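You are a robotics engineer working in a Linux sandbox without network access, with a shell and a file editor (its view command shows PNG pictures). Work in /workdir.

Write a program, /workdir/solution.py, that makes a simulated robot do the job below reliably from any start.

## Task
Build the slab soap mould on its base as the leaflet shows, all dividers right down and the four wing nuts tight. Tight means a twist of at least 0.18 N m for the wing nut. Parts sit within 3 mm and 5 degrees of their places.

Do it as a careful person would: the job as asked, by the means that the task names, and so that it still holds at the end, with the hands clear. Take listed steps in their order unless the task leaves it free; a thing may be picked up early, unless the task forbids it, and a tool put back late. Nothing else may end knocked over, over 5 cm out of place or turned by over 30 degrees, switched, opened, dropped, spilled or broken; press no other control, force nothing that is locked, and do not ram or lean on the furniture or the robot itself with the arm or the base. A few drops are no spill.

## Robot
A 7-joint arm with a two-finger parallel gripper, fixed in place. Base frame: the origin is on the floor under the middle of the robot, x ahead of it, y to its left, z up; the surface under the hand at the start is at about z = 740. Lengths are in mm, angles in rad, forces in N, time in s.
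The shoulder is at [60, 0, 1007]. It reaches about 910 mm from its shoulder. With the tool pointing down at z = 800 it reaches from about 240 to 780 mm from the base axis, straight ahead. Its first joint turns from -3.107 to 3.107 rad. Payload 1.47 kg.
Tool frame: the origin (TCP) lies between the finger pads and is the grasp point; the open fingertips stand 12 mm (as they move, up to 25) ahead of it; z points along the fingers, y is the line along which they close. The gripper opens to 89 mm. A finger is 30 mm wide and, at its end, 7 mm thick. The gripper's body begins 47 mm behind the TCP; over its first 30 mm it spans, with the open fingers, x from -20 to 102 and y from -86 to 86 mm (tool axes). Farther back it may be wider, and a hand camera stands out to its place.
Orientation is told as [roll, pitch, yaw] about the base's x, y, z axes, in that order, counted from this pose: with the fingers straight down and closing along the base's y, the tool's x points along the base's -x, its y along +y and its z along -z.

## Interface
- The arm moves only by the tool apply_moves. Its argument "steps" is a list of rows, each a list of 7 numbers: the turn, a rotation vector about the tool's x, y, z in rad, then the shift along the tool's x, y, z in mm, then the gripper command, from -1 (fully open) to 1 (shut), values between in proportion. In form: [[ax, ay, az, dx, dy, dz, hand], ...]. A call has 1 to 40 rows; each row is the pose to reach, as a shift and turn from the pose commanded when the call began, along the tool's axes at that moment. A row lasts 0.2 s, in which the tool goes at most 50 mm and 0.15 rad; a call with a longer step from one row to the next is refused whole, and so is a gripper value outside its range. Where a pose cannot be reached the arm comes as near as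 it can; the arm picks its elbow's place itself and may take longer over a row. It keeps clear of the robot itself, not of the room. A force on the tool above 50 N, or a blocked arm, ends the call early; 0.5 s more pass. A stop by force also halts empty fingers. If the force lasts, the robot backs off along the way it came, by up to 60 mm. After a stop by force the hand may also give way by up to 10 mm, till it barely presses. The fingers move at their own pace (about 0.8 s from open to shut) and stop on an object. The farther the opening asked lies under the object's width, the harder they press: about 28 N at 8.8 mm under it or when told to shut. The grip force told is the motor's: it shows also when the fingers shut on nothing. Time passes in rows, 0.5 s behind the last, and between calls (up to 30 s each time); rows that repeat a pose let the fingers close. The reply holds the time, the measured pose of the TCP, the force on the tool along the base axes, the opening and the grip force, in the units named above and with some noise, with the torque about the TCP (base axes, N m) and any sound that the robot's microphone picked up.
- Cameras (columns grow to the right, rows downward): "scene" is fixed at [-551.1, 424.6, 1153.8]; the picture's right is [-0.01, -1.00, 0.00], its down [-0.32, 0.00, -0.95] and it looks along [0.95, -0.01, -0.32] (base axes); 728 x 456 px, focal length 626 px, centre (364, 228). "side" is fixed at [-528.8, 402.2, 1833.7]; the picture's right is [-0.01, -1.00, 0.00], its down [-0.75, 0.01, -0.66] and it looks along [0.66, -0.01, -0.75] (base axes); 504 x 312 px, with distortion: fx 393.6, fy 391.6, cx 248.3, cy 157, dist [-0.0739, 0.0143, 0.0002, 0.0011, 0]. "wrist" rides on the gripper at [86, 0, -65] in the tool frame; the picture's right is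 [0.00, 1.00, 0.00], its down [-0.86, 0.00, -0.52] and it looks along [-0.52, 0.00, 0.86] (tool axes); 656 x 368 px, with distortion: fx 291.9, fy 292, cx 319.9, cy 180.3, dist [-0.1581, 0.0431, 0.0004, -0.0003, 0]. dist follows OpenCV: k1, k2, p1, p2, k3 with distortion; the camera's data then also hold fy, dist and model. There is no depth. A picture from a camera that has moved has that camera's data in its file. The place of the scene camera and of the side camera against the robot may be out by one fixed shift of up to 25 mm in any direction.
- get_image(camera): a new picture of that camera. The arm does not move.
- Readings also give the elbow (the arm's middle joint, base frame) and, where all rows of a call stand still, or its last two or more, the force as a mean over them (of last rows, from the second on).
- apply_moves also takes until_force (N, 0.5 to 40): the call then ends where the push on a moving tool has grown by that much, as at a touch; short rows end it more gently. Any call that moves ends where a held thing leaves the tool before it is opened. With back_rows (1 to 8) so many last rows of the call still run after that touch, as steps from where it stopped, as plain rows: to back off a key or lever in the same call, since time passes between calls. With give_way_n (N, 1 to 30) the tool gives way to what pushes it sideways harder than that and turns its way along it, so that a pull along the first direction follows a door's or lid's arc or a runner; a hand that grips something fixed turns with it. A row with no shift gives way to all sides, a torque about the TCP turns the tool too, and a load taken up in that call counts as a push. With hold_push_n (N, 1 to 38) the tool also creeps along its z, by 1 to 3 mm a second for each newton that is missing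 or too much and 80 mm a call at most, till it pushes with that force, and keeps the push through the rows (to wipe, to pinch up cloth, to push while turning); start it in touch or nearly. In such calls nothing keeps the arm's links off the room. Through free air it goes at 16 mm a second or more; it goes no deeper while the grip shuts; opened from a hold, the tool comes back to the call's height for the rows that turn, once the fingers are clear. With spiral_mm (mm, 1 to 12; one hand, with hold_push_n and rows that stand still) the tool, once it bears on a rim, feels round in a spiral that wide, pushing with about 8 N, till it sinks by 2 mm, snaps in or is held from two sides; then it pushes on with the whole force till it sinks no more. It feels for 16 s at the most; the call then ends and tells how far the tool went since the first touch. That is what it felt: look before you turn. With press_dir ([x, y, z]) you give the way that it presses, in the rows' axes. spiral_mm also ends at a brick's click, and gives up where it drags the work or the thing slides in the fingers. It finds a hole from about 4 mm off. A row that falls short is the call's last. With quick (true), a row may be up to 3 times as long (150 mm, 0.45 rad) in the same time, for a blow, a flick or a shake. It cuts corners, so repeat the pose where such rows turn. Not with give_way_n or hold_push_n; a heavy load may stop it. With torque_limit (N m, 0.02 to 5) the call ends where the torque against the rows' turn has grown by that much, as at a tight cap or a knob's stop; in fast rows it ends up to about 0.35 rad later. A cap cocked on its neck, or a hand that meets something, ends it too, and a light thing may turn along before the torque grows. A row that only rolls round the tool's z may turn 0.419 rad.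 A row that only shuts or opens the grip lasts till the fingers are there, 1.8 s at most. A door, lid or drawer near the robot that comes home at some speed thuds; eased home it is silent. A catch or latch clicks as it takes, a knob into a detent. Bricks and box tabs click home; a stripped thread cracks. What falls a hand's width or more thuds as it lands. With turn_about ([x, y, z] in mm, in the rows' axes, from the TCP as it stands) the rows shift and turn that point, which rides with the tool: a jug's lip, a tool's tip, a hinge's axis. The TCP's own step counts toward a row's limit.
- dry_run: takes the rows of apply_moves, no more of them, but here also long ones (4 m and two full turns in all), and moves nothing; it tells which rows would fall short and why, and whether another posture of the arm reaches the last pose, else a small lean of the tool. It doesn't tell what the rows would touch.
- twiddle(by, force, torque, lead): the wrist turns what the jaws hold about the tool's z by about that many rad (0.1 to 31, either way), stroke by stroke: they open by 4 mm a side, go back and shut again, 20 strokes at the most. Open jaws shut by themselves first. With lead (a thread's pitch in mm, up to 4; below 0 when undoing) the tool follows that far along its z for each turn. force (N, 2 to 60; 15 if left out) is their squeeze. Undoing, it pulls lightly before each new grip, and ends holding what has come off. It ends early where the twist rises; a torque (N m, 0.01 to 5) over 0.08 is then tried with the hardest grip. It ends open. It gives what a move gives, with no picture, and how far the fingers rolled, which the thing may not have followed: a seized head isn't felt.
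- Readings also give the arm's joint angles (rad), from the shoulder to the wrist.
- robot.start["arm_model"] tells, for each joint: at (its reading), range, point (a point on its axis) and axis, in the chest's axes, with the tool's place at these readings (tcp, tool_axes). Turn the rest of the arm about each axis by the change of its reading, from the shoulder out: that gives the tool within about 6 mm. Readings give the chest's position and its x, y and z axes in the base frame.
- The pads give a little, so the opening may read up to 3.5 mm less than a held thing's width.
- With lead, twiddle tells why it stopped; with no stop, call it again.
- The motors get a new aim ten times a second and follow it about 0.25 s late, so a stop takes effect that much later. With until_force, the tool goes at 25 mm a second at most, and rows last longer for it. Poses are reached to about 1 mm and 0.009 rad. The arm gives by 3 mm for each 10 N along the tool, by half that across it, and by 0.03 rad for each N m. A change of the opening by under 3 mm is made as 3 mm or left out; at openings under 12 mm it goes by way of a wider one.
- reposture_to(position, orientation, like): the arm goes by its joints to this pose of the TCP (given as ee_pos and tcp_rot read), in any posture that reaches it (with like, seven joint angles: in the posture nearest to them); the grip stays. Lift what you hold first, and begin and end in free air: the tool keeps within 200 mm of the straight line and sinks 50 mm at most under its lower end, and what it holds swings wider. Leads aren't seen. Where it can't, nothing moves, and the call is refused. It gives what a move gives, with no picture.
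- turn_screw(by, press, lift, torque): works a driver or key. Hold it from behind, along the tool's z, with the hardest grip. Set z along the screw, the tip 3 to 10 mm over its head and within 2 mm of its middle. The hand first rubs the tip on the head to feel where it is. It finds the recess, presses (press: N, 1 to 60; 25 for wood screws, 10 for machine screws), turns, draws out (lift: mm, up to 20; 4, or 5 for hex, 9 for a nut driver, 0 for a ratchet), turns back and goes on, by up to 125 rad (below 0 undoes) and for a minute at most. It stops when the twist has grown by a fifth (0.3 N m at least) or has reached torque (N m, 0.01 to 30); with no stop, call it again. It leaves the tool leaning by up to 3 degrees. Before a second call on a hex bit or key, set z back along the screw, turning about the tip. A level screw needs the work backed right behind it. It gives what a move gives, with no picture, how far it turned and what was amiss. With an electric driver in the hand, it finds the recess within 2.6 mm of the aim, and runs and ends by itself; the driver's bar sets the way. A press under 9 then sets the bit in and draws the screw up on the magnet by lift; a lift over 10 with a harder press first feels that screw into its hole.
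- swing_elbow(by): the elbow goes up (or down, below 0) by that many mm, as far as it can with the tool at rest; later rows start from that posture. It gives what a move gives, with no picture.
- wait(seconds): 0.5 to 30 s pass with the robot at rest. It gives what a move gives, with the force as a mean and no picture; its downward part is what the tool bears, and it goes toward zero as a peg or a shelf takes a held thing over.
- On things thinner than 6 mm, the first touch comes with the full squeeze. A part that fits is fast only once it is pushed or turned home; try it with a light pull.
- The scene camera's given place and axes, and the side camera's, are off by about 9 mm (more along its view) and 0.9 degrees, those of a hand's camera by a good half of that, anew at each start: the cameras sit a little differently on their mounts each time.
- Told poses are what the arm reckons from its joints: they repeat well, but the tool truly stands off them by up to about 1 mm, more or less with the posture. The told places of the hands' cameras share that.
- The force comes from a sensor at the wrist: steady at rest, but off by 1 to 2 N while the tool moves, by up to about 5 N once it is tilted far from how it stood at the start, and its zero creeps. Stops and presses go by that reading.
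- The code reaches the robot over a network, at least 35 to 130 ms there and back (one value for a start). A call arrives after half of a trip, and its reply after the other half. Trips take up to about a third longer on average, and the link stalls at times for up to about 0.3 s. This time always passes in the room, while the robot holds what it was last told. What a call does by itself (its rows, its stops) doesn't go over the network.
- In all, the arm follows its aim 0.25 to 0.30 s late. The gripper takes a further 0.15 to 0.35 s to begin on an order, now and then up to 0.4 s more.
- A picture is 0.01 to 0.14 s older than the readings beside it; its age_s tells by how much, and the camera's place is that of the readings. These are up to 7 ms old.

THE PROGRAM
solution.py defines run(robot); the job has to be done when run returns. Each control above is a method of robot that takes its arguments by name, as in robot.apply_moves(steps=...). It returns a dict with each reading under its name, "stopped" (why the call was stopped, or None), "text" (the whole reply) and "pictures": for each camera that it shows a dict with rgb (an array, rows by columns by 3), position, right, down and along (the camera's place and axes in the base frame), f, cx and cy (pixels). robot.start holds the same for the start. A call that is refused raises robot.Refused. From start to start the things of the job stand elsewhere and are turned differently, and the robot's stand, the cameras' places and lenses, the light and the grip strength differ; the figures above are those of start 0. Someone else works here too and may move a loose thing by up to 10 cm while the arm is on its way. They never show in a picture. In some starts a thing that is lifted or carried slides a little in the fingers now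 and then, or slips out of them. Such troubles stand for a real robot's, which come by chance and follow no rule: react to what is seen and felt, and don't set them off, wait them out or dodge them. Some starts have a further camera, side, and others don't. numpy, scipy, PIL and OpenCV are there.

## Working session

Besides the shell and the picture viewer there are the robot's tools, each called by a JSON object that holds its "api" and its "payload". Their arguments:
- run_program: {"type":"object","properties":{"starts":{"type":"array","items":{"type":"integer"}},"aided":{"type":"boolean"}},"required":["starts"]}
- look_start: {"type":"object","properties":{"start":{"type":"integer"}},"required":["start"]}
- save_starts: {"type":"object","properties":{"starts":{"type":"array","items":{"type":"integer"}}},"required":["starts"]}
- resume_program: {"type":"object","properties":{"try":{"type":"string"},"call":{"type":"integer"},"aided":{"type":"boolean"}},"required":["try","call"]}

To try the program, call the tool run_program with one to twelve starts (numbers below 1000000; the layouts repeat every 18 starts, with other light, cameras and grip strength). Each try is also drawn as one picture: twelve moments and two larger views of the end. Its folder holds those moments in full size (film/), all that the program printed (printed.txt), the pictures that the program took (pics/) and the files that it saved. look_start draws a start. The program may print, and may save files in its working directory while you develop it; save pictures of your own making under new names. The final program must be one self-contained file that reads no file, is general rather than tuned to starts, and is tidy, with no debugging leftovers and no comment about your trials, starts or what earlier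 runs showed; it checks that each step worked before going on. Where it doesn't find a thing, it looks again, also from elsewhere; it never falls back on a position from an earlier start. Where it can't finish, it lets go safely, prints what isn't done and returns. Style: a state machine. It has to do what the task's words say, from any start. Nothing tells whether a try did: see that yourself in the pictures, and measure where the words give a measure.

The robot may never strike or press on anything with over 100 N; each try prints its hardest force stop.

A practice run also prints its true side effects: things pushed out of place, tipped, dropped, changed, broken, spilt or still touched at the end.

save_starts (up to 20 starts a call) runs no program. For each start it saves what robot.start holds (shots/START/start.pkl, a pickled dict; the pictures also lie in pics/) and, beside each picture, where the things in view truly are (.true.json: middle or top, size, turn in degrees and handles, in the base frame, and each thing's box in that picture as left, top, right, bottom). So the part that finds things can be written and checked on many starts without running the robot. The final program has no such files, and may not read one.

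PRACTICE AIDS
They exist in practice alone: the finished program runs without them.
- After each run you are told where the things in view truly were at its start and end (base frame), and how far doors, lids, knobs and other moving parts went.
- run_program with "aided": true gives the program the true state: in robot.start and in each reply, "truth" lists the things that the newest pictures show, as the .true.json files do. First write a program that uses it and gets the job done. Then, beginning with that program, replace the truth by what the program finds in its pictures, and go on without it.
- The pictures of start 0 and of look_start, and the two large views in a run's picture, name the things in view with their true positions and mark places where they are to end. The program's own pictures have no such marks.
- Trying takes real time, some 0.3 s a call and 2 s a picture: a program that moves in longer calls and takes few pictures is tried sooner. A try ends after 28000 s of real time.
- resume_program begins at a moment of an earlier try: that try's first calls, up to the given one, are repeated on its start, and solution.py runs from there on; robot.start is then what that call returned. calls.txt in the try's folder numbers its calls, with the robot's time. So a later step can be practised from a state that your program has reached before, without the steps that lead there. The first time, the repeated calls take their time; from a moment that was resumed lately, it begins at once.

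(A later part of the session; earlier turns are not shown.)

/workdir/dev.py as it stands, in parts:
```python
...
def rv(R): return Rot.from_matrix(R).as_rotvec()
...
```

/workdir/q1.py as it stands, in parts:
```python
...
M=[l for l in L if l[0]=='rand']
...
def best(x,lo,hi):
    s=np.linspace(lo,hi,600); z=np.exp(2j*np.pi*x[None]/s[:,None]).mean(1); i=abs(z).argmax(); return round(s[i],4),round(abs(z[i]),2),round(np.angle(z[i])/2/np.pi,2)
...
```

```bash
cd /workdir; cat >> q1.py <<'E'
print('-----')
P=np.array([l[3] for l in M]);C=np.array([l[1] for l in M])
for lag in (1,2,5):
  d=P[lag:]-P[:-lag]; print(lag,[best(d[:,i],.6,1.6) for i in range(3)])
  d=np.array([rv(M[i+lag][4]@M[i][4].T) for i in range(len(M)-lag)]); print([best(d[:,i],.005,.013) for i in range(3)])
for i in range(30): print(np.round(C[i]-p,2),np.round(P[i]-p,1),np.round(rv(M[i][2]@R.T)*1000,1),np.round(rv(M[i][4]@R.T)*1000,1))
E
python3 q1.py | sed 's/np.float64//g' | sed -n '/-----/,$p'
```

```text
-----
1 [((1.3346), (0.16), (-0.2)), ((1.1058), (0.14), (0.0)), ((1.1626), (0.16), (-0.09))]
[((0.0084), (0.25), (0.06)), ((0.0086), (0.32), (0.01)), ((0.0085), (0.28), (0.03))]
2 [((1.5816), (0.21), (0.16)), ((0.9072), (0.14), (-0.23)), ((0.7519), (0.14), (-0.06))]
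[((0.0052), (0.14), (0.18)), ((0.0074), (0.16), (-0.28)), ((0.0097), (0.16), (-0.1))]
5 [((0.7836), (0.16), (0.31)), ((1.6), (0.15), (0.1)), ((0.7436), (0.19), (0.17))]
[((0.005), (0.13), (-0.24)), ((0.0069), (0.14), (-0.4)), ((0.0078), (0.18), (-0.45))]
[ 0.82 -1.38 -2.75] [ 0.5 -1.  -2.8] [-29.   18.8  24.8] [-27.3  18.7  20.4]
[0.64 1.38 0.26] [1.  1.3 0.1] [ 26.1  19.  -29.8] [ 29.1  19.6 -31.3]
[ 2.14 -2.8   1.38] [ 2.4 -2.9  1.6] [-19.5  21.8   2.5] [-17.3  20.   -1.5]
[-1.2  -0.46 -2.83] [-0.7 -1.1 -2.9] [-22.5  10.2   8.8] [-19.9  10.4   6.5]
[ 0.69 -0.7   2.98] [ 0.8 -1.1  2.6] [28.9 11.1  9. ] [28.4 10.8  8.5]
[ 1.13 -0.67 -2.19] [ 1.7 -0.7 -1.9] [ 13.3   1.5 -11.4] [ 11.2   0.6 -12.4]
[-0.08  2.34  2.6 ] [0.3 1.6 2.7] [ -8.5   4.3 -10.7] [ -5.8   0.1 -10.4]
[ 0.57 -0.97 -0.65] [ 0.7 -0.9  0.1] [ 23.4 -16.4   7.4] [ 21.7 -17.4   6.5]
[-2.5   2.    1.72] [-2.8  2.1  1.3] [-15.6  22.6 -26.5] [-13.2  23.6 -29.4]
[-0.98 -2.1  -0.3 ] [-0.7 -2.2  0.4] [ 17.8 -16.2 -26.9] [ 14.6 -15.9 -26.4]
[-0.57 -1.81 -2.46] [-0.7 -2.  -1.8] [  4.8 -12.1  10.3] [  7.3 -16.6   8.6]
[-1.8   2.65 -0.81] [-1.7  2.6 -0.7] [-23.7   7.7  25.6] [-21.9   5.6  25.5]
[-0.36  2.73 -0.  ] [-0.5  2.3  0.6] [-4.5  7.2 29.7] [-3.6  6.  25.6]
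[ 2.69 -0.24  1.55] [2.9 0.1 1.5] [-0.2  1.8 17.1] [-3.6  6.  17.6]
[-0.51  1.41  1.27] [-1.   1.2  1.4] [ 25.9 -23.1  13.7] [ 24.5 -23.9  17.5]
[ 2.56  2.81 -2.91] [ 2.1  3.4 -3.5] [21.8 28.9 27.4] [25.4 31.5 29.9]
[-2.11  2.84  2.34] [-1.1  2.8  2.3] [ 19.3  -1.2 -16.1] [ 19.8  -2.6 -19.5]
[ 1.81  2.54 -1.4 ] [ 1.4  2.5 -1.8] [ 2.3 -3.4 25.9] [ 1.5 -2.6 20.6]
[-2.76  1.39  0.69] [-3.2  0.7  0.9] [-28.3  13.2 -29. ] [-31.8   9.7 -24.7]
[1.55 0.08 2.57] [ 0.6 -0.1  2. ] [-26.   20.5 -26. ] [-22.4  19.5 -22.5]
[-0.93 -0.42  2.8 ] [-0.8 -0.8  2.9] [  3.7 -14.5 -15.5] [  6.2 -14.9 -15.4]
[ 2.33 -1.64 -2.25] [ 2.3 -1.8 -2. ] [-12.7   5.2   3.2] [-10.6   4.3   1.6]
[ 1.86  0.36 -1.27] [ 2.1  0.7 -1. ] [-5.2 19.1  7.6] [-1.  15.6 10.7]
[ 2.75 -0.78  0.32] [ 3.2 -0.8  0.2] [  5.6  20.9 -21.3] [  8.2  24.1 -21.2]
[-0.56  2.46 -2.74] [-0.8  2.3 -3.1] [19.4 -5.1 19.8] [15.7 -7.  19.5]
[-2.94 -0.81 -2.53] [-3.  -0.5 -2.8] [  9.2 -13.6  12.2] [  7.4 -16.5  10.6]
[ 2.66 -2.24  2.19] [ 2.2 -3.1  1.6] [-26.4  -7.2  -4.2] [-26.8  -9.7  -1.5]
[-0.07  2.86  1.65] [0.4 3.2 2.2] [-11.5 -13.8  21.8] [-13.1 -11.2  19.6]
[ 2.29  0.06 -0.93] [ 2.7  0.  -0.1] [ 29.7 -11.  -19. ] [ 31.  -12.4 -23.7]
[2.28 1.87 1.01] [2.1 2.3 1.4] [27.5 25.5 14.9] [31.3 21.8 12.7]
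```

```bash
cd /workdir; ls -la; cat dev.py
```

```text
total 92
drwxr-xr-x  8 agent agent 4096 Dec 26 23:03 .
drwxr-xr-x 22 root  root  4096 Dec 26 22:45 ..
drwxr-xr-x  2 agent agent 4096 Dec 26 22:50 __pycache__
-rw-r--r--  1 agent agent 3613 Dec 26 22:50 dev.py
-rw-r--r--  1 agent agent 1321 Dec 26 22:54 m1.py
-rw-r--r--  1 agent agent 2033 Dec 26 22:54 m2.py
-rw-r--r--  1 agent agent  987 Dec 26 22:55 m3.py
-rw-r--r--  1 agent agent  512 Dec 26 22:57 m4.py
-rw-r--r--  1 agent agent 1403 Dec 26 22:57 m5.py
-rw-r--r--  1 agent agent  476 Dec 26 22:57 m6.py
-rw-r--r--  1 agent agent 3284 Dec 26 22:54 meas.py
-rw-r--r--  1 agent agent  714 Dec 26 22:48 mont.py
drwxr-xr-x  2 agent agent 4096 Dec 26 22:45 pics
-rw-r--r--  1 agent agent 1772 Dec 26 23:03 q1.py
drwxr-xr-x  9 agent agent 4096 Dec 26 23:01 runs
-rw-r--r--  1 agent agent  642 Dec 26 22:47 sheet.py
drwxr-xr-x 20 agent agent 4096 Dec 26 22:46 shots
-rw-r--r--  1 agent agent  322 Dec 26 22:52 showp.py
-rw-r--r--  1 agent agent  772 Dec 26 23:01 solution.py
drwxr-xr-x  3 agent agent 4096 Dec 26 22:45 start0
drwxr-xr-x  2 agent agent 4096 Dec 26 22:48 v
-rw-r--r--  1 agent agent 1088 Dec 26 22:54 x1.npy
import numpy as np, pickle, os, sys, time
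from scipy.spatial.transform import Rotation as Rot
np.set_printoptions(precision=3,suppress=True,linewidth=170)
R0=np.diag([-1.,1,-1])
def rot(rpy): return Rot.from_euler('xyz',rpy).as_matrix()@R0
def rpy(R): return Rot.from_matrix(R@R0).as_euler('xyz')
def rv(R): return Rot.from_matrix(R).as_rotvec()
def ex(v): return Rot.from_rotvec(v).as_matrix()
def tool(yaw,pitch=0,roll=0): return Rot.from_euler('ZYX',[yaw,pitch,roll],degrees=True).as_matrix()@R0
PT=np.array([[60,0,0],[60,0,0],[60,0,293],[112.5,0,293],[35,0,635.5],[35,0,635.5],[-41,0,732.5]])+[0,0,1007]
AX=np.array([[0,0,1],[0,1,0]]*3+[[0,0,1.]])
LO=np.array([-3.054,-2.024,-3.054,-.052,-3.054,-1.658,-3.054]);HI=np.array([3.054,2.059,3.054,3.159,3.054,3.106,3.054])
def fk(q):
    R=np.eye(3);t=np.zeros(3);P=[];A=[]
    for p,a,qi in zip(PT,AX,q):
        P.append(R@p+t);A.append(R@a)
        Ri=ex(a*qi); t=R@(p-Ri@p)+t;R=R@Ri
    return np.array(P),np.array(A),R@np.array([-41,0,1889.3])+t,R@np.diag([-1.,-1,1])
def ik(p,R,q=None):
    if q is None:
        d=np.arctan2(p[1],p[0]-60); yaw=np.arctan2(-R[1,0],-R[0,0])
        q=np.array([d,.5,0,1.5,0,1.1,np.clip((d-yaw)%(2*np.pi)-np.pi,-2.7,2.7)])
        e=((d-yaw)%(2*np.pi)-np.pi)-q[6]
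        q[2]=-e*1.0
    q=np.array(q,float)
    for it in range(200):
        P,A,t,Rt=fk(q)
        e=np.r_[(p-t)/300,rv(R@Rt.T)]
        J=np.vstack([np.cross(A,t-P).T/300,A.T])
        Ji=J.T@np.linalg.inv(J@J.T+1e-4*np.eye(6))
        g=np.zeros(7); g[2]=-.1*q[2]; g[4]=-.1*q[4]; g[6]=-3*(q[6]-np.clip(q[6],-2.6,2.6))
        dq=Ji@e+(np.eye(7)-Ji@J)@g*(it<150)
        q=np.clip(q+dq*min(1,.3/np.abs(dq).max()),LO+.03,HI-.03)
    return q,np.linalg.norm(e)*300
class A:
    def __init__(s,robot):
        s.r=robot; s.last=robot.start; s.p=np.array(s.last['ee_pos']); s.R=rot(s.last['tcp_rot']); s.g=-1; s.shots=[]
    def rep(s,tag):
        l=s.last
        print(tag,np.round(s.p),l['stopped'],np.round(np.array(l['ee_pos'])-s.p,1),rv(rot(l['tcp_rot'])@s.R.T),'t',l['time_s'],'q',l['joint angles'],'F',l['ft_force'],l['torque'],'w',l['grip_width'],l['grip_force'])
    def go(s,p,R=None,g=None,step=40,hold=0,**k):
        if g is not None: s.g=g
        if R is None: R=s.R
        d=s.R.T@(np.array(p)-s.p); r=rv(s.R.T@R)
        n=int(max(np.linalg.norm(d)/step,np.linalg.norm(r)/.13))+1
        rows=[[*(r*i/n),*(d*i/n),s.g] for i in range(1,n+1)]
        rows+=rows[-1:]*hold
        s.last=s.r.apply_moves(steps=[[float(x) for x in r] for r in rows],**k)
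        s.p=np.array(p,float); s.R=R; s.rep('go')
        if s.last['stopped']: print(s.last['text']); s.p=np.array(s.last['ee_pos']); s.R=rot(s.last['tcp_rot'])
    def jump(s,p,R):
        q,e=ik(np.array(p),R); print('ik',q,round(e,1))
        if e>1: return False
        s.last=s.r.reposture_to(position=[float(x) for x in p],orientation=[float(x) for x in rpy(R)],like=[float(x) for x in q])
        s.p=np.array(p,float); s.R=R; s.rep('jump'); return True
    def shot(s):
        s.r.wait(seconds=.5)
        r=s.r.get_image(camera='wrist'); s.shots.append(r)
        print('shot',len(s.shots)-1)
        return r
    def look(s,target,dist,yaw,pitch=0,roll=0):
        R=tool(yaw,pitch,roll)
        cam=np.array(target)-dist*R@np.array([-.5166,0,.8562])
        p=cam-R@np.array([86,0,-65.])
        try:
            if s.p[2]<1000: s.go([s.p[0],s.p[1],1000])
            if s.jump([p[0],p[1],max(p[2],1000)],R):
                s.go(p,R)
                return s.shot()
        except s.r.Refused as e: print('refused',e)
    def save(s): pickle.dump(s.shots,open('shots.pkl','wb'))
```

```bash
cd /workdir; cat meas.py; cat m1.py; cat m2.py; cat mont.py; cat solution.py; ls runs
```

```text
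import pickle,cv2,numpy as np
from dev import *
from scipy.optimize import least_squares
import os
GAM=float(os.environ.get("GAM",2))
class V:
    def __init__(s,p):
        s.p=p; s.im=(p["rgb"].astype(np.float32)/160)**GAM*160; s.R0=np.array([p['right'],p['down'],p['along']]).T
        u,_,v=np.linalg.svd(s.R0); s.R0=u@v; s.c0=np.array(p['position']); s.k=np.array([p['f'],p.get('fy',p['f']),p["cx"]-.5,p["cy"]-.5,*p.get('dist',np.zeros(5))]); s.k0=s.k.copy(); s.set(np.zeros(6))
    def set(s,d,dk=None):
        s.R=s.R0@ex(d[3:6]); s.c=s.c0+s.R0@d[:3]
        if dk is not None: s.k=s.k0.copy(); s.k[:len(dk)]+=dk
    def proj(s,P):
        X=(P-s.c)@s.R; z=np.maximum(X[...,2],1); x=np.clip(X[...,0]/z,-3,3); y=np.clip(X[...,1]/z,-3,3); r=x*x+y*y
        fx,fy,cx,cy,k1,k2,p1,p2,_=s.k; g=1+k1*r+k2*r*r
        return np.stack([fx*(x*g+2*p1*x*y+p2*(r+2*x*x))+cx,fy*(y*g+p1*(r+2*y*y)+2*p2*x*y)+cy],-1)
    def ray(s,uv):
        fx,fy,cx,cy=s.k[:4]
        x=cv2.undistortPointsIter(np.array(uv,float).reshape(-1,1,2),np.array([[fx,0,cx],[0,fy,cy],[0,0,1]]),s.k[4:],None,None,(3,50,1e-9)).reshape(-1,2)
        return np.c_[x,np.ones(len(x))]@s.R.T
    def onz(s,uv,z):
        d=s.ray(uv); return s.c+d*((z-s.c[2])/d[:,2:3])
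    def samp(s,uv): 
        uv=uv.astype(np.float32); return cv2.remap(s.im,uv[...,0],uv[...,1],cv2.INTER_CUBIC)
    def rect(s,o,ax,ay,x0,x1,y0,y1,res):
        X,Y=np.meshgrid(np.arange(x0,x1,res),np.arange(y0,y1,res))
        return s.samp(s.proj(o+X[...,None]*ax+Y[...,None]*ay))
def edge(v,P,N,w,ch,pol=1):
    uv=v.proj(P); 
    return uv
def search(v,P,T,I,w,wt):
    uv=v.proj(P); t=v.proj(P+.1*T)-uv; t/=np.linalg.norm(t,axis=1)[:,None]; n=np.c_[-t[:,1],t[:,0]]
    n*=np.sign(((v.proj(P+.1*I)-uv)*n).sum(1))[:,None]
    s=np.arange(-w-1.5,w+1.51,.25)
    pr=sum(v.samp(uv[:,None]+s[None,:,None]*n[:,None]+k*t[:,None])@np.array(wt) for k in(-1,0,1))/3
    g=(pr[:,4:]-pr[:,:-4]); s=s[2:-2]
    g=cv2.GaussianBlur(g,(7,1),2)
    i=g[:,3:-3].argmax(1)+3; r=np.arange(len(P)); a,b,c=g[r,i-2],g[r,i],g[r,i+2]
    off=s[i]+.5*np.clip((a-c)/(2*(a-2*b+c)-1e-6),-1,1)
    ok=(b>6)&(i>3)&(i<len(s)-4)&(uv[:,0]>8)&(uv[:,0]<648)&(uv[:,1]>8)&(uv[:,1]<360)
    ok&=~((uv[:,1]>250)&(((uv[:,0]>70)&(uv[:,0]<205))|((uv[:,0]>425)&(uv[:,0]<555))))
    return uv+off[:,None]*n,n,ok
def rectedges(L,W,step=5):
    P=[];T=[];I=[]
    for sg in(-1,1):
        for a in np.arange(-.47,.471,step/308): P.append([a*L,sg*W/2,0]);T.append([1,0,0]);I.append([0,-sg,0])
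        for a in np.linspace(-.4,.4,12): P.append([sg*L/2,a*W,0]);T.append([0,1,0]);I.append([-sg,0,0])
    return np.array(P,float),np.array(T,float),np.array(I,float)
def load(f): return [V(s['pictures']['wrist']) for s in pickle.load(open(f,'rb'))]
def gn(res,x,sig,x0=None,its=3,c=.4):
    x=x.copy(); x0=x.copy() if x0 is None else x0; free=np.nonzero(sig>0)[0]
    r=res(x); J=np.zeros((len(r),len(free)))
    for k,i in enumerate(free):
        y=x.copy(); h=min(sig[i],1)*1e-3; y[i]+=h; J[:,k]=(res(y)-r)/h
    for it in range(its*3):
        w=1/(1+(r/c)**2)/c**2
        H=J.T@(J*w[:,None])+np.diag(1/sig[free]**2)
        x[free]-=np.linalg.solve(H,J.T@(w*r)+(x-x0)[free]/sig[free]**2)
        r=res(x)
    sd=np.zeros(len(x)); sd[free]=np.sqrt(np.diag(np.linalg.inv(H)))
    return x,r,sd
from meas import *
Vs=load('runs/004_start0/shots.pkl')
objs=[('base',[361,449,758,-33,316,212],range(0,9),[.33,.33,.33]),('s1',[170,551,790,-136,308,22],[0,1,4,5,6,9,10,11,12,13,14],[1,0,0]),('s2',[129,591,790,-137,308,22],[5,6,9,10,11,12,13,14],[1,0,0])]
x=np.r_[np.zeros(6),np.zeros(6),np.concatenate([o[1] for o in objs]),np.zeros(6*15)].astype(float);x0=x.copy()
for mode in range(3):
  def geo(x,j):
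    o=x[12+6*j:18+6*j]; P,T,I=rectedges(o[4],o[5]); R=ex([0,0,np.radians(o[3])]); return P@R.T+o[:3],T@R.T,I@R.T
  def setv(x):
    for i,v in enumerate(Vs[:15]): v.set(x[:6]+x[30+6*i:36+6*i],x[6:12])
  sig=np.r_[[10]*3,[.02]*3,np.array([5,5,5,5,.02,.02])*(mode==2),[5]*18,np.tile([.3,.3,.3,.0007,.0007,.0007],15)*(mode>0)]
  for w in ((12,8,5,3,2,2) if mode==0 else (2,2)):
    setv(x); M=[]
    for j,o in enumerate(objs):
        if w>5 and j>0: continue
        for i in o[2]: M.append((j,i,*search(Vs[i],*geo(x,j),w,o[3])))
    def res(x):
        setv(x); G=[geo(x,j)[0] for j in range(3)]
        return np.concatenate([((Vs[i].proj(G[j])-m)*n).sum(1)[ok] for j,i,m,n,ok in M])
    x,r,sd=gn(res,x,sig,x0,c=w/5)
  print('mode',mode,np.median(abs(r)),x[:3],np.degrees(x[3:6]),x[6:12],sd[:12]); print(x[12:30].reshape(3,6))
  if mode==1: print(x[30:].reshape(-1,6)*[1,1,1,1000,1000,1000]); np.save('x1.npy',x)
from meas import *
Vs=load('runs/004_start0/shots.pkl'); x=np.load('x1.npy')
for i,v in enumerate(Vs): v.set(x[:6]+(x[30+6*i:36+6*i] if i<15 else 0))
def ax(y): y=np.radians(y); return np.array([np.cos(y),np.sin(y),0]),np.array([-np.sin(y),np.cos(y),0])
def show(im,x0,y0,res,g=10,gain=1.3):
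    im=np.clip((np.maximum(im,0)/160)**.5*160*gain,0,255).astype(np.uint8)[:,:,::-1].copy()
    for a in np.arange(np.ceil(x0/g)*g,x0+im.shape[1]*res,g):
        c=int(round((a-x0)/res)); im[:8,c:c+1]=(0,0,255); cv2.putText(im,str(int(a)),(c-8,20),0,.35,(0,255,255),1); im[::6,c:c+1]=(0,0,255)
    for a in np.arange(np.ceil(y0/g)*g,y0+im.shape[0]*res,g):
        c=int(round((a-y0)/res)); cv2.putText(im,str(int(a)),(2,c+4),0,.35,(0,255,255),1); im[c:c+1,::6]=(0,0,255)
    return im
def crossings(im,x0,res,row):
    p=im[row].mean(0)[:,0] if im.ndim==3 else im
    g=np.gradient(cv2.GaussianBlur(p[None],(0,0),.2/res)[0]); a=abs(g); out=[]
    for i in range(1,len(a)-1):
        if a[i]>a[i-1] and a[i]>=a[i+1] and a[i]>.3*a.max(): out.append(round(float(x0+res*i),1))
    return out
if __name__=='__main__':
    o=x[18:21]; a,b=ax(x[21])
    for i in (9,11,14,13,12):
        im=Vs[i].rect(o,a,b,-160,160,-15,15,.1)
        print(i,'groove',crossings(im,-160,.1,slice(230,245))); print('  holes',crossings(im,-160,.1,slice(145,155)))
        for xx in (136,114,21,64): print('   across',xx,crossings(im.transpose(1,0,2),-15,.1,slice((xx+160)*10-5,(xx+160)*10+5)))
    im=Vs[11].rect(np.array([138,655,790.4]),*ax(-137),-90,90,-10,10,.1); print('end',crossings(im,-90,.1,slice(125,140)),[crossings(im.transpose(1,0,2),-10,.1,slice(k-5,k+5)) for k in (200,640,900,1160,1600)])
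    im2=Vs[15].rect(np.array([366,175,755.4]),*ax(46-90),-110,110,-25,25,.1); print('bar',crossings(im2,-110,.1,slice(245,255)),[crossings(im2.transpose(1,0,2),-25,.1,slice(k-5,k+5)) for k in (210,1100,1990)])
    from mont import mont
    mont([show(Vs[14].rect(o,a,b,0,160,-15,15,.1),0,-15,.1),show(im,-90,-10,.1),show(im2[:,:1800],-110,-25,.1)],1,'v/m.jpg')
import sys,cv2,numpy as np
def mont(ims,cols,out,scale=1):
    ims=[cv2.resize(i,None,fx=scale,fy=scale,interpolation=cv2.INTER_CUBIC) if scale!=1 else i for i in ims]
    h=max(i.shape[0] for i in ims);w=max(i.shape[1] for i in ims)
    ims=[cv2.copyMakeBorder(i,0,h-i.shape[0],0,w-i.shape[1],0) for i in ims]
    while len(ims)%cols: ims.append(np.zeros_like(ims[0]))
    cv2.imwrite(out,np.vstack([np.hstack(ims[i:i+cols]) for i in range(0,len(ims),cols)]))
if __name__=='__main__':
    cols=int(sys.argv[1]);sc=float(sys.argv[2]);ims=[]
    for f in sys.argv[3:]:
        im=cv2.imread(f); cv2.putText(im,f.split('/')[-1][:-4],(3,14),0,.45,(0,0,255),1); ims.append(im)
    mont(ims,cols,'/workdir/v/m.jpg',sc)
import sys; sys.path.insert(0,'/workdir')
from dev import *
def run(robot):
    a=A(robot)
    a.rep=lambda t:None
    L=[]
    def rec(t): l=a.last; L.append((t,a.p.copy(),a.R.copy(),np.array(l['ee_pos']),rot(l['tcp_rot']),l['joint angles']))
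    p=np.array([361,449,900.]);R=tool(120)
    a.go([a.p[0],a.p[1],1000]); a.jump([p[0],p[1],1000],R); a.go(p,R,g=1,hold=3)
    sw=np.r_[np.arange(0,16),np.arange(14,-1,-1)]
    for i in range(3):
        for k in sw: a.go(p+np.eye(3)[i]*k*.2,R); rec(f'p{i}')
    for i in range(3):
        for k in sw: a.go(p,ex(np.eye(3)[i]*k*.0015)@R); rec(f'r{i}')
    rng=np.random.default_rng(0)
    for k in range(150):
        a.go(p+rng.uniform(-3,3,3),ex(rng.uniform(-.03,.03,3))@R); rec('rand')
    pickle.dump(L,open('L.pkl','wb'))
002_start1
003_start0
004_start0
005_start0
006_start0
007_start0
008_start0
```

View /workdir/start0/pics/000_scene.png

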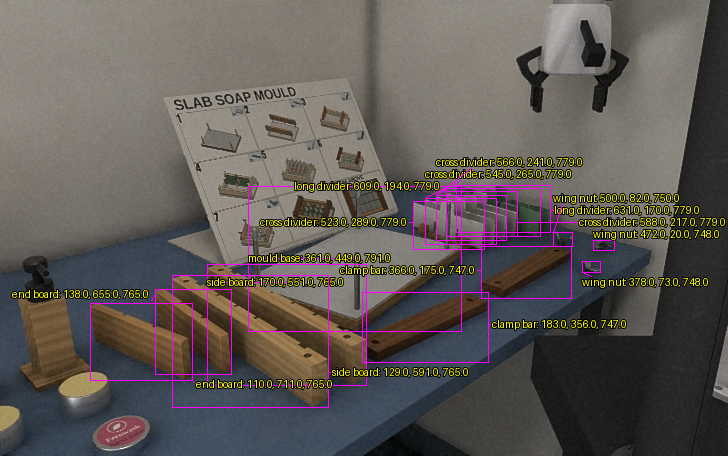

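```bash
cd /workdir; ls shots/0 shots/0/* ; cat shots/0/*/*scene*.true.json 2>/dev/null | head -50; ls runs/006_start0 runs/006_start0/pics; ls v; cat q1.py
```

```text
shots/0/start.pkl

shots/0:
pics
start.pkl

shots/0/pics:
000_scene.json
000_scene.png
000_scene.true.json
000_side.json
000_side.png
000_side.true.json
000_wrist.json
000_wrist.png
000_wrist.true.json
{"time_s": 0.0, "things": [{"name": "mould base", "centre": [361.0, 449.0, 791.0], "size": [316.0, 212.0, 103.0], "yaw": -33.0, "tilt": 0, "foot_top_z": [740.0, 843.0], "box": [248, 186, 461, 331]}, {"name": "side board", "centre": [170.0, 551.0, 765.0], "size": [308.0, 22.0, 50.0], "yaw": -136.0, "tilt": 0, "foot_top_z": [740.0, 790.0], "box": [207, 264, 366, 385]}, {"name": "end board", "centre": [138.0, 655.0, 765.0], "size": [166.0, 12.0, 50.0], "yaw": -137.0, "tilt": 0, "foot_top_z": [740.0, 790.0], "box": [155, 289, 231, 374]}, {"name": "clamp bar", "centre": [183.0, 356.0, 747.0], "size": [40.0, 210.0, 15.0], "yaw": -139.0, "tilt": 0, "foot_top_z": [740.0, 755.0], "box": [362, 292, 488, 362]}, {"name": "side board", "centre": [129.0, 591.0, 765.0], "size": [308.0, 22.0, 50.0], "yaw": -137.0, "tilt": 0, "foot_top_z": [740.0, 790.0], "box": [172, 275, 328, 407]}, {"name": "end board", "centre": [110.0, 711.0, 765.0], "size": [166.0, 12.0, 50.0], "yaw": -123.0, "tilt": 0, "foot_top_z": [740.0, 790.0], "box": [90, 303, 192, 380]}, {"name": "clamp bar", "centre": [366.0, 175.0, 747.0], "size": [40.0, 210.0, 15.0], "yaw": 46.0, "tilt": 0, "foot_top_z": [740.0, 755.0], "box": [481, 246, 571, 298]}, {"name": "long divider", "centre": [609.0, 194.0, 779.0], "size": [222.0, 4.0, 66.0], "yaw": 42.0, "tilt": 0, "foot_top_z": [746.0, 812.0], "box": [446, 188, 540, 236]}, {"name": "long divider", "centre": [631.0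, 170.0, 779.0], "size": [222.0, 4.0, 66.0], "yaw": 42.0, "tilt": 0, "foot_top_z": [746.0, 812.0], "box": [456, 185, 550, 232]}, {"name": "cross divider", "centre": [523.0, 289.0, 779.0], "size": [166.0, 4.0, 66.0], "yaw": 42.0, "tilt": 0, "foot_top_z": [746.0, 812.0], "box": [413, 201, 484, 249]}, {"name": "cross divider", "centre": [545.0, 265.0, 779.0], "size": [166.0, 4.0, 66.0], "yaw": 42.0, "tilt": 0, "foot_top_z": [746.0, 812.0], "box": [425, 198, 496, 244]}, {"name": "cross divider", "centre": [566.0, 241.0, 779.0], "size": [166.0, 4.0, 66.0], "yaw": 42.0, "tilt": 0, "foot_top_z": [746.0, 812.0], "box": [436, 195, 506, 240]}, {"name": "cross divider", "centre": [588.0, 217.0, 779.0], "size": [166.0, 4.0, 66.0], "yaw": 42.0, "tilt": 0, "foot_top_z": [746.0, 812.0], "box": [446, 191, 517, 236]}, {"name": "wing nut", "centre": [378.0, 73.0, 748.0], "size": [39.0, 16.0, 20.0], "yaw": 5.0, "tilt": 90, "foot_top_z": [740.0, 756.0], "box": [582, 261, 600, 272]}, {"name": "wing nut", "centre": [472.0, 20.0, 748.0], "size": [39.0, 16.0, 20.0], "yaw": -73.0, "tilt": 90, "foot_top_z": [740.0, 756.0], "box": [593, 240, 614, 250]}, {"name": "wing nut", "centre": [500.0, 82.0, 750.0], "size": [39.0, 16.0, 20.0], "yaw": 37.0, "tilt": 0, "foot_top_z": [740.0, 760.0], "box": [553, 232, 572, 246]}]}runs/006_start0:
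calls.txt
film
film.png
grip.pkl
pics
printed.txt
shots.pkl
solution.py

runs/006_start0/pics:
000_scene.json
000_scene.png
000_side.json
000_side.png
000_wrist.json
000_wrist.png
005_wrist.json
005_wrist.png
009_wrist.json
009_wrist.png
013_wrist.json
013_wrist.png
018_scene.json
018_scene.png
019_wrist.json
019_wrist.png
021_scene.json
021_scene.png
022_wrist.json
022_wrist.png
024_scene.json
024_scene.png
025_wrist.json
025_wrist.png
027_scene.json
027_scene.png
028_wrist.json
028_wrist.png
030_scene.json
030_scene.png
031_wrist.json
031_wrist.png
033_scene.json
033_scene.png
034_wrist.json
034_wrist.png
036_scene.json
036_scene.png
037_wrist.json
037_wrist.png
041_scene.json
041_scene.png
042_wrist.json
042_wrist.png
044_scene.json
044_scene.png
045_wrist.json
045_wrist.png
047_scene.json
047_scene.png
048_wrist.json
048_wrist.png
050_scene.json
050_scene.png
051_wrist.json
051_wrist.png
053_scene.json
053_scene.png
054_wrist.json
054_wrist.png
056_scene.json
056_scene.png
057_wrist.json
057_wrist.png
059_scene.json
059_scene.png
060_wrist.json
060_wrist.png
a.png
m.jpg
m1.jpg
scene0.jpg
scene1.jpg
side0.jpg
side1.jpg
wrist0.jpg
wrist1.jpg
from dev import *
L=pickle.load(open('runs/008_start0/L.pkl','rb'))
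p=np.array([361,449,900.]);R=tool(120)
np.set_printoptions(linewidth=250)
for t in ['p0','p1','p2','r0','r1','r2']:
    M=[l for l in L if l[0]==t]; print(t)
    E=np.array([np.r_[l[3]-p,rv(l[4]@R.T)*1000] for l in M])
    for i in range(6):
        if np.ptp(E[:,i])>(.5 if i<3 else 3): print('  ',i,' '.join(f'{e:.1f}' if i<3 else f'{e:.0f}' for e in E[:,i]))
    if t in('p0','r2'):
        for j in range(7): print('   q',j,' '.join(f'{(l[5][j]-M[0][5][j])*1000:.0f}' for l in M))
M=[l for l in L if l[0]=='rand']
E=np.array([np.r_[l[3]-l[1],rv(l[4]@l[2].T)*1000] for l in M]); print(E.mean(0),E.std(0))
def best(x,lo,hi):
    s=np.linspace(lo,hi,600); z=np.exp(2j*np.pi*x[None]/s[:,None]).mean(1); i=abs(z).argmax(); return round(s[i],4),round(abs(z[i]),2),round(np.angle(z[i])/2/np.pi,2)
for nm,X,lo,hi in [('pos',np.array([l[3] for l in M]),.6,1.6),('postool',np.array([R.T@l[3] for l in M]),.6,1.6),('rpy',np.array([rpy(l[4]) for l in M]),.005,.013),('rv',np.array([rv(l[4]@R0) for l in M]),.005,.013),('rvfull',np.array([rv(l[4]) for l in M]),.005,.013),('rvloc',np.array([rv(l[4]@R.T) for l in M]),.005,.013),('rvtool',np.array([rv(R.T@l[4]) for l in M]),.005,.013),('q',np.array([l[5] for l in M]),.0012,.013)]:
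    print(nm,[best(X[:,i],lo,hi) for i in range(X.shape[1])])
print('-----')
P=np.array([l[3] for l in M]);C=np.array([l[1] for l in M])
for lag in (1,2,5):
  d=P[lag:]-P[:-lag]; print(lag,[best(d[:,i],.6,1.6) for i in range(3)])
  d=np.array([rv(M[i+lag][4]@M[i][4].T) for i in range(len(M)-lag)]); print([best(d[:,i],.005,.013) for i in range(3)])
for i in range(30): print(np.round(C[i]-p,2),np.round(P[i]-p,1),np.round(rv(M[i][2]@R.T)*1000,1),np.round(rv(M[i][4]@R.T)*1000,1))
```

```bash
cd /workdir; python3 mont.py 2 1.3 runs/006_start0/pics/005_wrist.png runs/006_start0/pics/009_wrist.png runs/006_start0/pics/013_wrist.png runs/004_start0/pics/$(ls runs/004_start0/pics | grep wrist.png | sed -n 3p); python3 q1.py | tail -45
```

```text
pos [(np.float64(1.6), np.float64(0.12), np.float64(0.22)), (np.float64(1.3362), np.float64(0.14), np.float64(-0.42)), (np.float64(1.0674), np.float64(0.11), np.float64(0.4))]
postool [(np.float64(1.2244), np.float64(0.1), np.float64(-0.04)), (np.float64(0.6), np.float64(0.11), np.float64(0.04)), (np.float64(1.0674), np.float64(0.11), np.float64(-0.4))]
rpy [(np.float64(0.0069), np.float64(0.23), np.float64(0.32)), (np.float64(0.01), np.float64(0.15), np.float64(0.28)), (np.float64(0.0082), np.float64(0.17), np.float64(-0.28))]
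rv [(np.float64(0.0071), np.float64(0.16), np.float64(-0.33)), (np.float64(0.0056), np.float64(0.18), np.float64(0.06)), (np.float64(0.0082), np.float64(0.17), np.float64(-0.29))]
rvfull [(np.float64(0.0073), np.float64(0.11), np.float64(-0.27)), (np.float64(0.006), np.float64(0.17), np.float64(0.27)), (np.float64(0.0061), np.float64(0.18), np.float64(0.41))]
rvloc [(np.float64(0.0054), np.float64(0.15), np.float64(-0.08)), (np.float64(0.0091), np.float64(0.15), np.float64(-0.14)), (np.float64(0.0082), np.float64(0.17), np.float64(0.31))]
rvtool [(np.float64(0.0069), np.float64(0.23), np.float64(-0.32)), (np.float64(0.0055), np.float64(0.15), np.float64(0.26)), (np.float64(0.0082), np.float64(0.17), np.float64(-0.31))]
q [(np.float64(0.0023), np.float64(0.59), np.float64(0.38)), (np.float64(0.0023), np.float64(0.57), np.float64(-0.04)), (np.float64(0.0023), np.float64(0.56), np.float64(-0.0)), (np.float64(0.0023), np.float64(0.57), np.float64(-0.31)), (np.float64(0.0023), np.float64(0.5), np.float64(-0.0)), (np.float64(0.0018), np.float64(0.57), np.float64(-0.04)), (np.float64(0.0018), np.float64(0.54), np.float64(-0.12))]
-----
1 [(np.float64(1.3346), np.float64(0.16), np.float64(-0.2)), (np.float64(1.1058), np.float64(0.14), np.float64(0.0)), (np.float64(1.1626), np.float64(0.16), np.float64(-0.09))]
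[(np.float64(0.0084), np.float64(0.25), np.float64(0.06)), (np.float64(0.0086), np.float64(0.32), np.float64(0.01)), (np.float64(0.0085), np.float64(0.28), np.float64(0.03))]
2 [(np.float64(1.5816), np.float64(0.21), np.float64(0.16)), (np.float64(0.9072), np.float64(0.14), np.float64(-0.23)), (np.float64(0.7519), np.float64(0.14), np.float64(-0.06))]
[(np.float64(0.0052), np.float64(0.14), np.float64(0.18)), (np.float64(0.0074), np.float64(0.16), np.float64(-0.28)), (np.float64(0.0097), np.float64(0.16), np.float64(-0.1))]
5 [(np.float64(0.7836), np.float64(0.16), np.float64(0.31)), (np.float64(1.6), np.float64(0.15), np.float64(0.1)), (np.float64(0.7436), np.float64(0.19), np.float64(0.17))]
[(np.float64(0.005), np.float64(0.13), np.float64(-0.24)), (np.float64(0.0069), np.float64(0.14), np.float64(-0.4)), (np.float64(0.0078), np.float64(0.18), np.float64(-0.45))]
[ 0.82 -1.38 -2.75] [ 0.5 -1.  -2.8] [-29.   18.8  24.8] [-27.3  18.7  20.4]
[0.64 1.38 0.26] [1.  1.3 0.1] [ 26.1  19.  -29.8] [ 29.1  19.6 -31.3]
[ 2.14 -2.8   1.38] [ 2.4 -2.9  1.6] [-19.5  21.8   2.5] [-17.3  20.   -1.5]
[-1.2  -0.46 -2.83] [-0.7 -1.1 -2.9] [-22.5  10.2   8.8] [-19.9  10.4   6.5]
[ 0.69 -0.7   2.98] [ 0.8 -1.1  2.6] [28.9 11.1  9. ] [28.4 10.8  8.5]
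[ 1.13 -0.67 -2.19] [ 1.7 -0.7 -1.9] [ 13.3   1.5 -11.4] [ 11.2   0.6 -12.4]
[-0.08  2.34  2.6 ] [0.3 1.6 2.7] [ -8.5   4.3 -10.7] [ -5.8   0.1 -10.4]
[ 0.57 -0.97 -0.65] [ 0.7 -0.9  0.1] [ 23.4 -16.4   7.4] [ 21.7 -17.4   6.5]
[-2.5   2.    1.72] [-2.8  2.1  1.3] [-15.6  22.6 -26.5] [-13.2  23.6 -29.4]
[-0.98 -2.1  -0.3 ] [-0.7 -2.2  0.4] [ 17.8 -16.2 -26.9] [ 14.6 -15.9 -26.4]
[-0.57 -1.81 -2.46] [-0.7 -2.  -1.8] [  4.8 -12.1  10.3] [  7.3 -16.6   8.6]
[-1.8   2.65 -0.81] [-1.7  2.6 -0.7] [-23.7   7.7  25.6] [-21.9   5.6  25.5]
[-0.36  2.73 -0.  ] [-0.5  2.3  0.6] [-4.5  7.2 29.7] [-3.6  6.  25.6]
[ 2.69 -0.24  1.55] [2.9 0.1 1.5] [-0.2  1.8 17.1] [-3.6  6.  17.6]
[-0.51  1.41  1.27] [-1.   1.2  1.4] [ 25.9 -23.1  13.7] [ 24.5 -23.9  17.5]
[ 2.56  2.81 -2.91] [ 2.1  3.4 -3.5] [21.8 28.9 27.4] [25.4 31.5 29.9]
[-2.11  2.84  2.34] [-1.1  2.8  2.3] [ 19.3  -1.2 -16.1] [ 19.8  -2.6 -19.5]
[ 1.81  2.54 -1.4 ] [ 1.4  2.5 -1.8] [ 2.3 -3.4 25.9] [ 1.5 -2.6 20.6]
[-2.76  1.39  0.69] [-3.2  0.7  0.9] [-28.3  13.2 -29. ] [-31.8   9.7 -24.7]
[1.55 0.08 2.57] [ 0.6 -0.1  2. ] [-26.   20.5 -26. ] [-22.4  19.5 -22.5]
[-0.93 -0.42  2.8 ] [-0.8 -0.8  2.9] [  3.7 -14.5 -15.5] [  6.2 -14.9 -15.4]
[ 2.33 -1.64 -2.25] [ 2.3 -1.8 -2. ] [-12.7   5.2   3.2] [-10.6   4.3   1.6]
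[ 1.86  0.36 -1.27] [ 2.1  0.7 -1. ] [-5.2 19.1  7.6] [-1.  15.6 10.7]
[ 2.75 -0.78  0.32] [ 3.2 -0.8  0.2] [  5.6  20.9 -21.3] [  8.2  24.1 -21.2]
[-0.56  2.46 -2.74] [-0.8  2.3 -3.1] [19.4 -5.1 19.8] [15.7 -7.  19.5]
[-2.94 -0.81 -2.53] [-3.  -0.5 -2.8] [  9.2 -13.6  12.2] [  7.4 -16.5  10.6]
[ 2.66 -2.24  2.19] [ 2.2 -3.1  1.6] [-26.4  -7.2  -4.2] [-26.8  -9.7  -1.5]
[-0.07  2.86  1.65] [0.4 3.2 2.2] [-11.5 -13.8  21.8] [-13.1 -11.2  19.6]
[ 2.29  0.06 -0.93] [ 2.7  0.  -0.1] [ 29.7 -11.  -19. ] [ 31.  -12.4 -23.7]
[2.28 1.87 1.01] [2.1 2.3 1.4] [27.5 25.5 14.9] [31.3 21.8 12.7]
```

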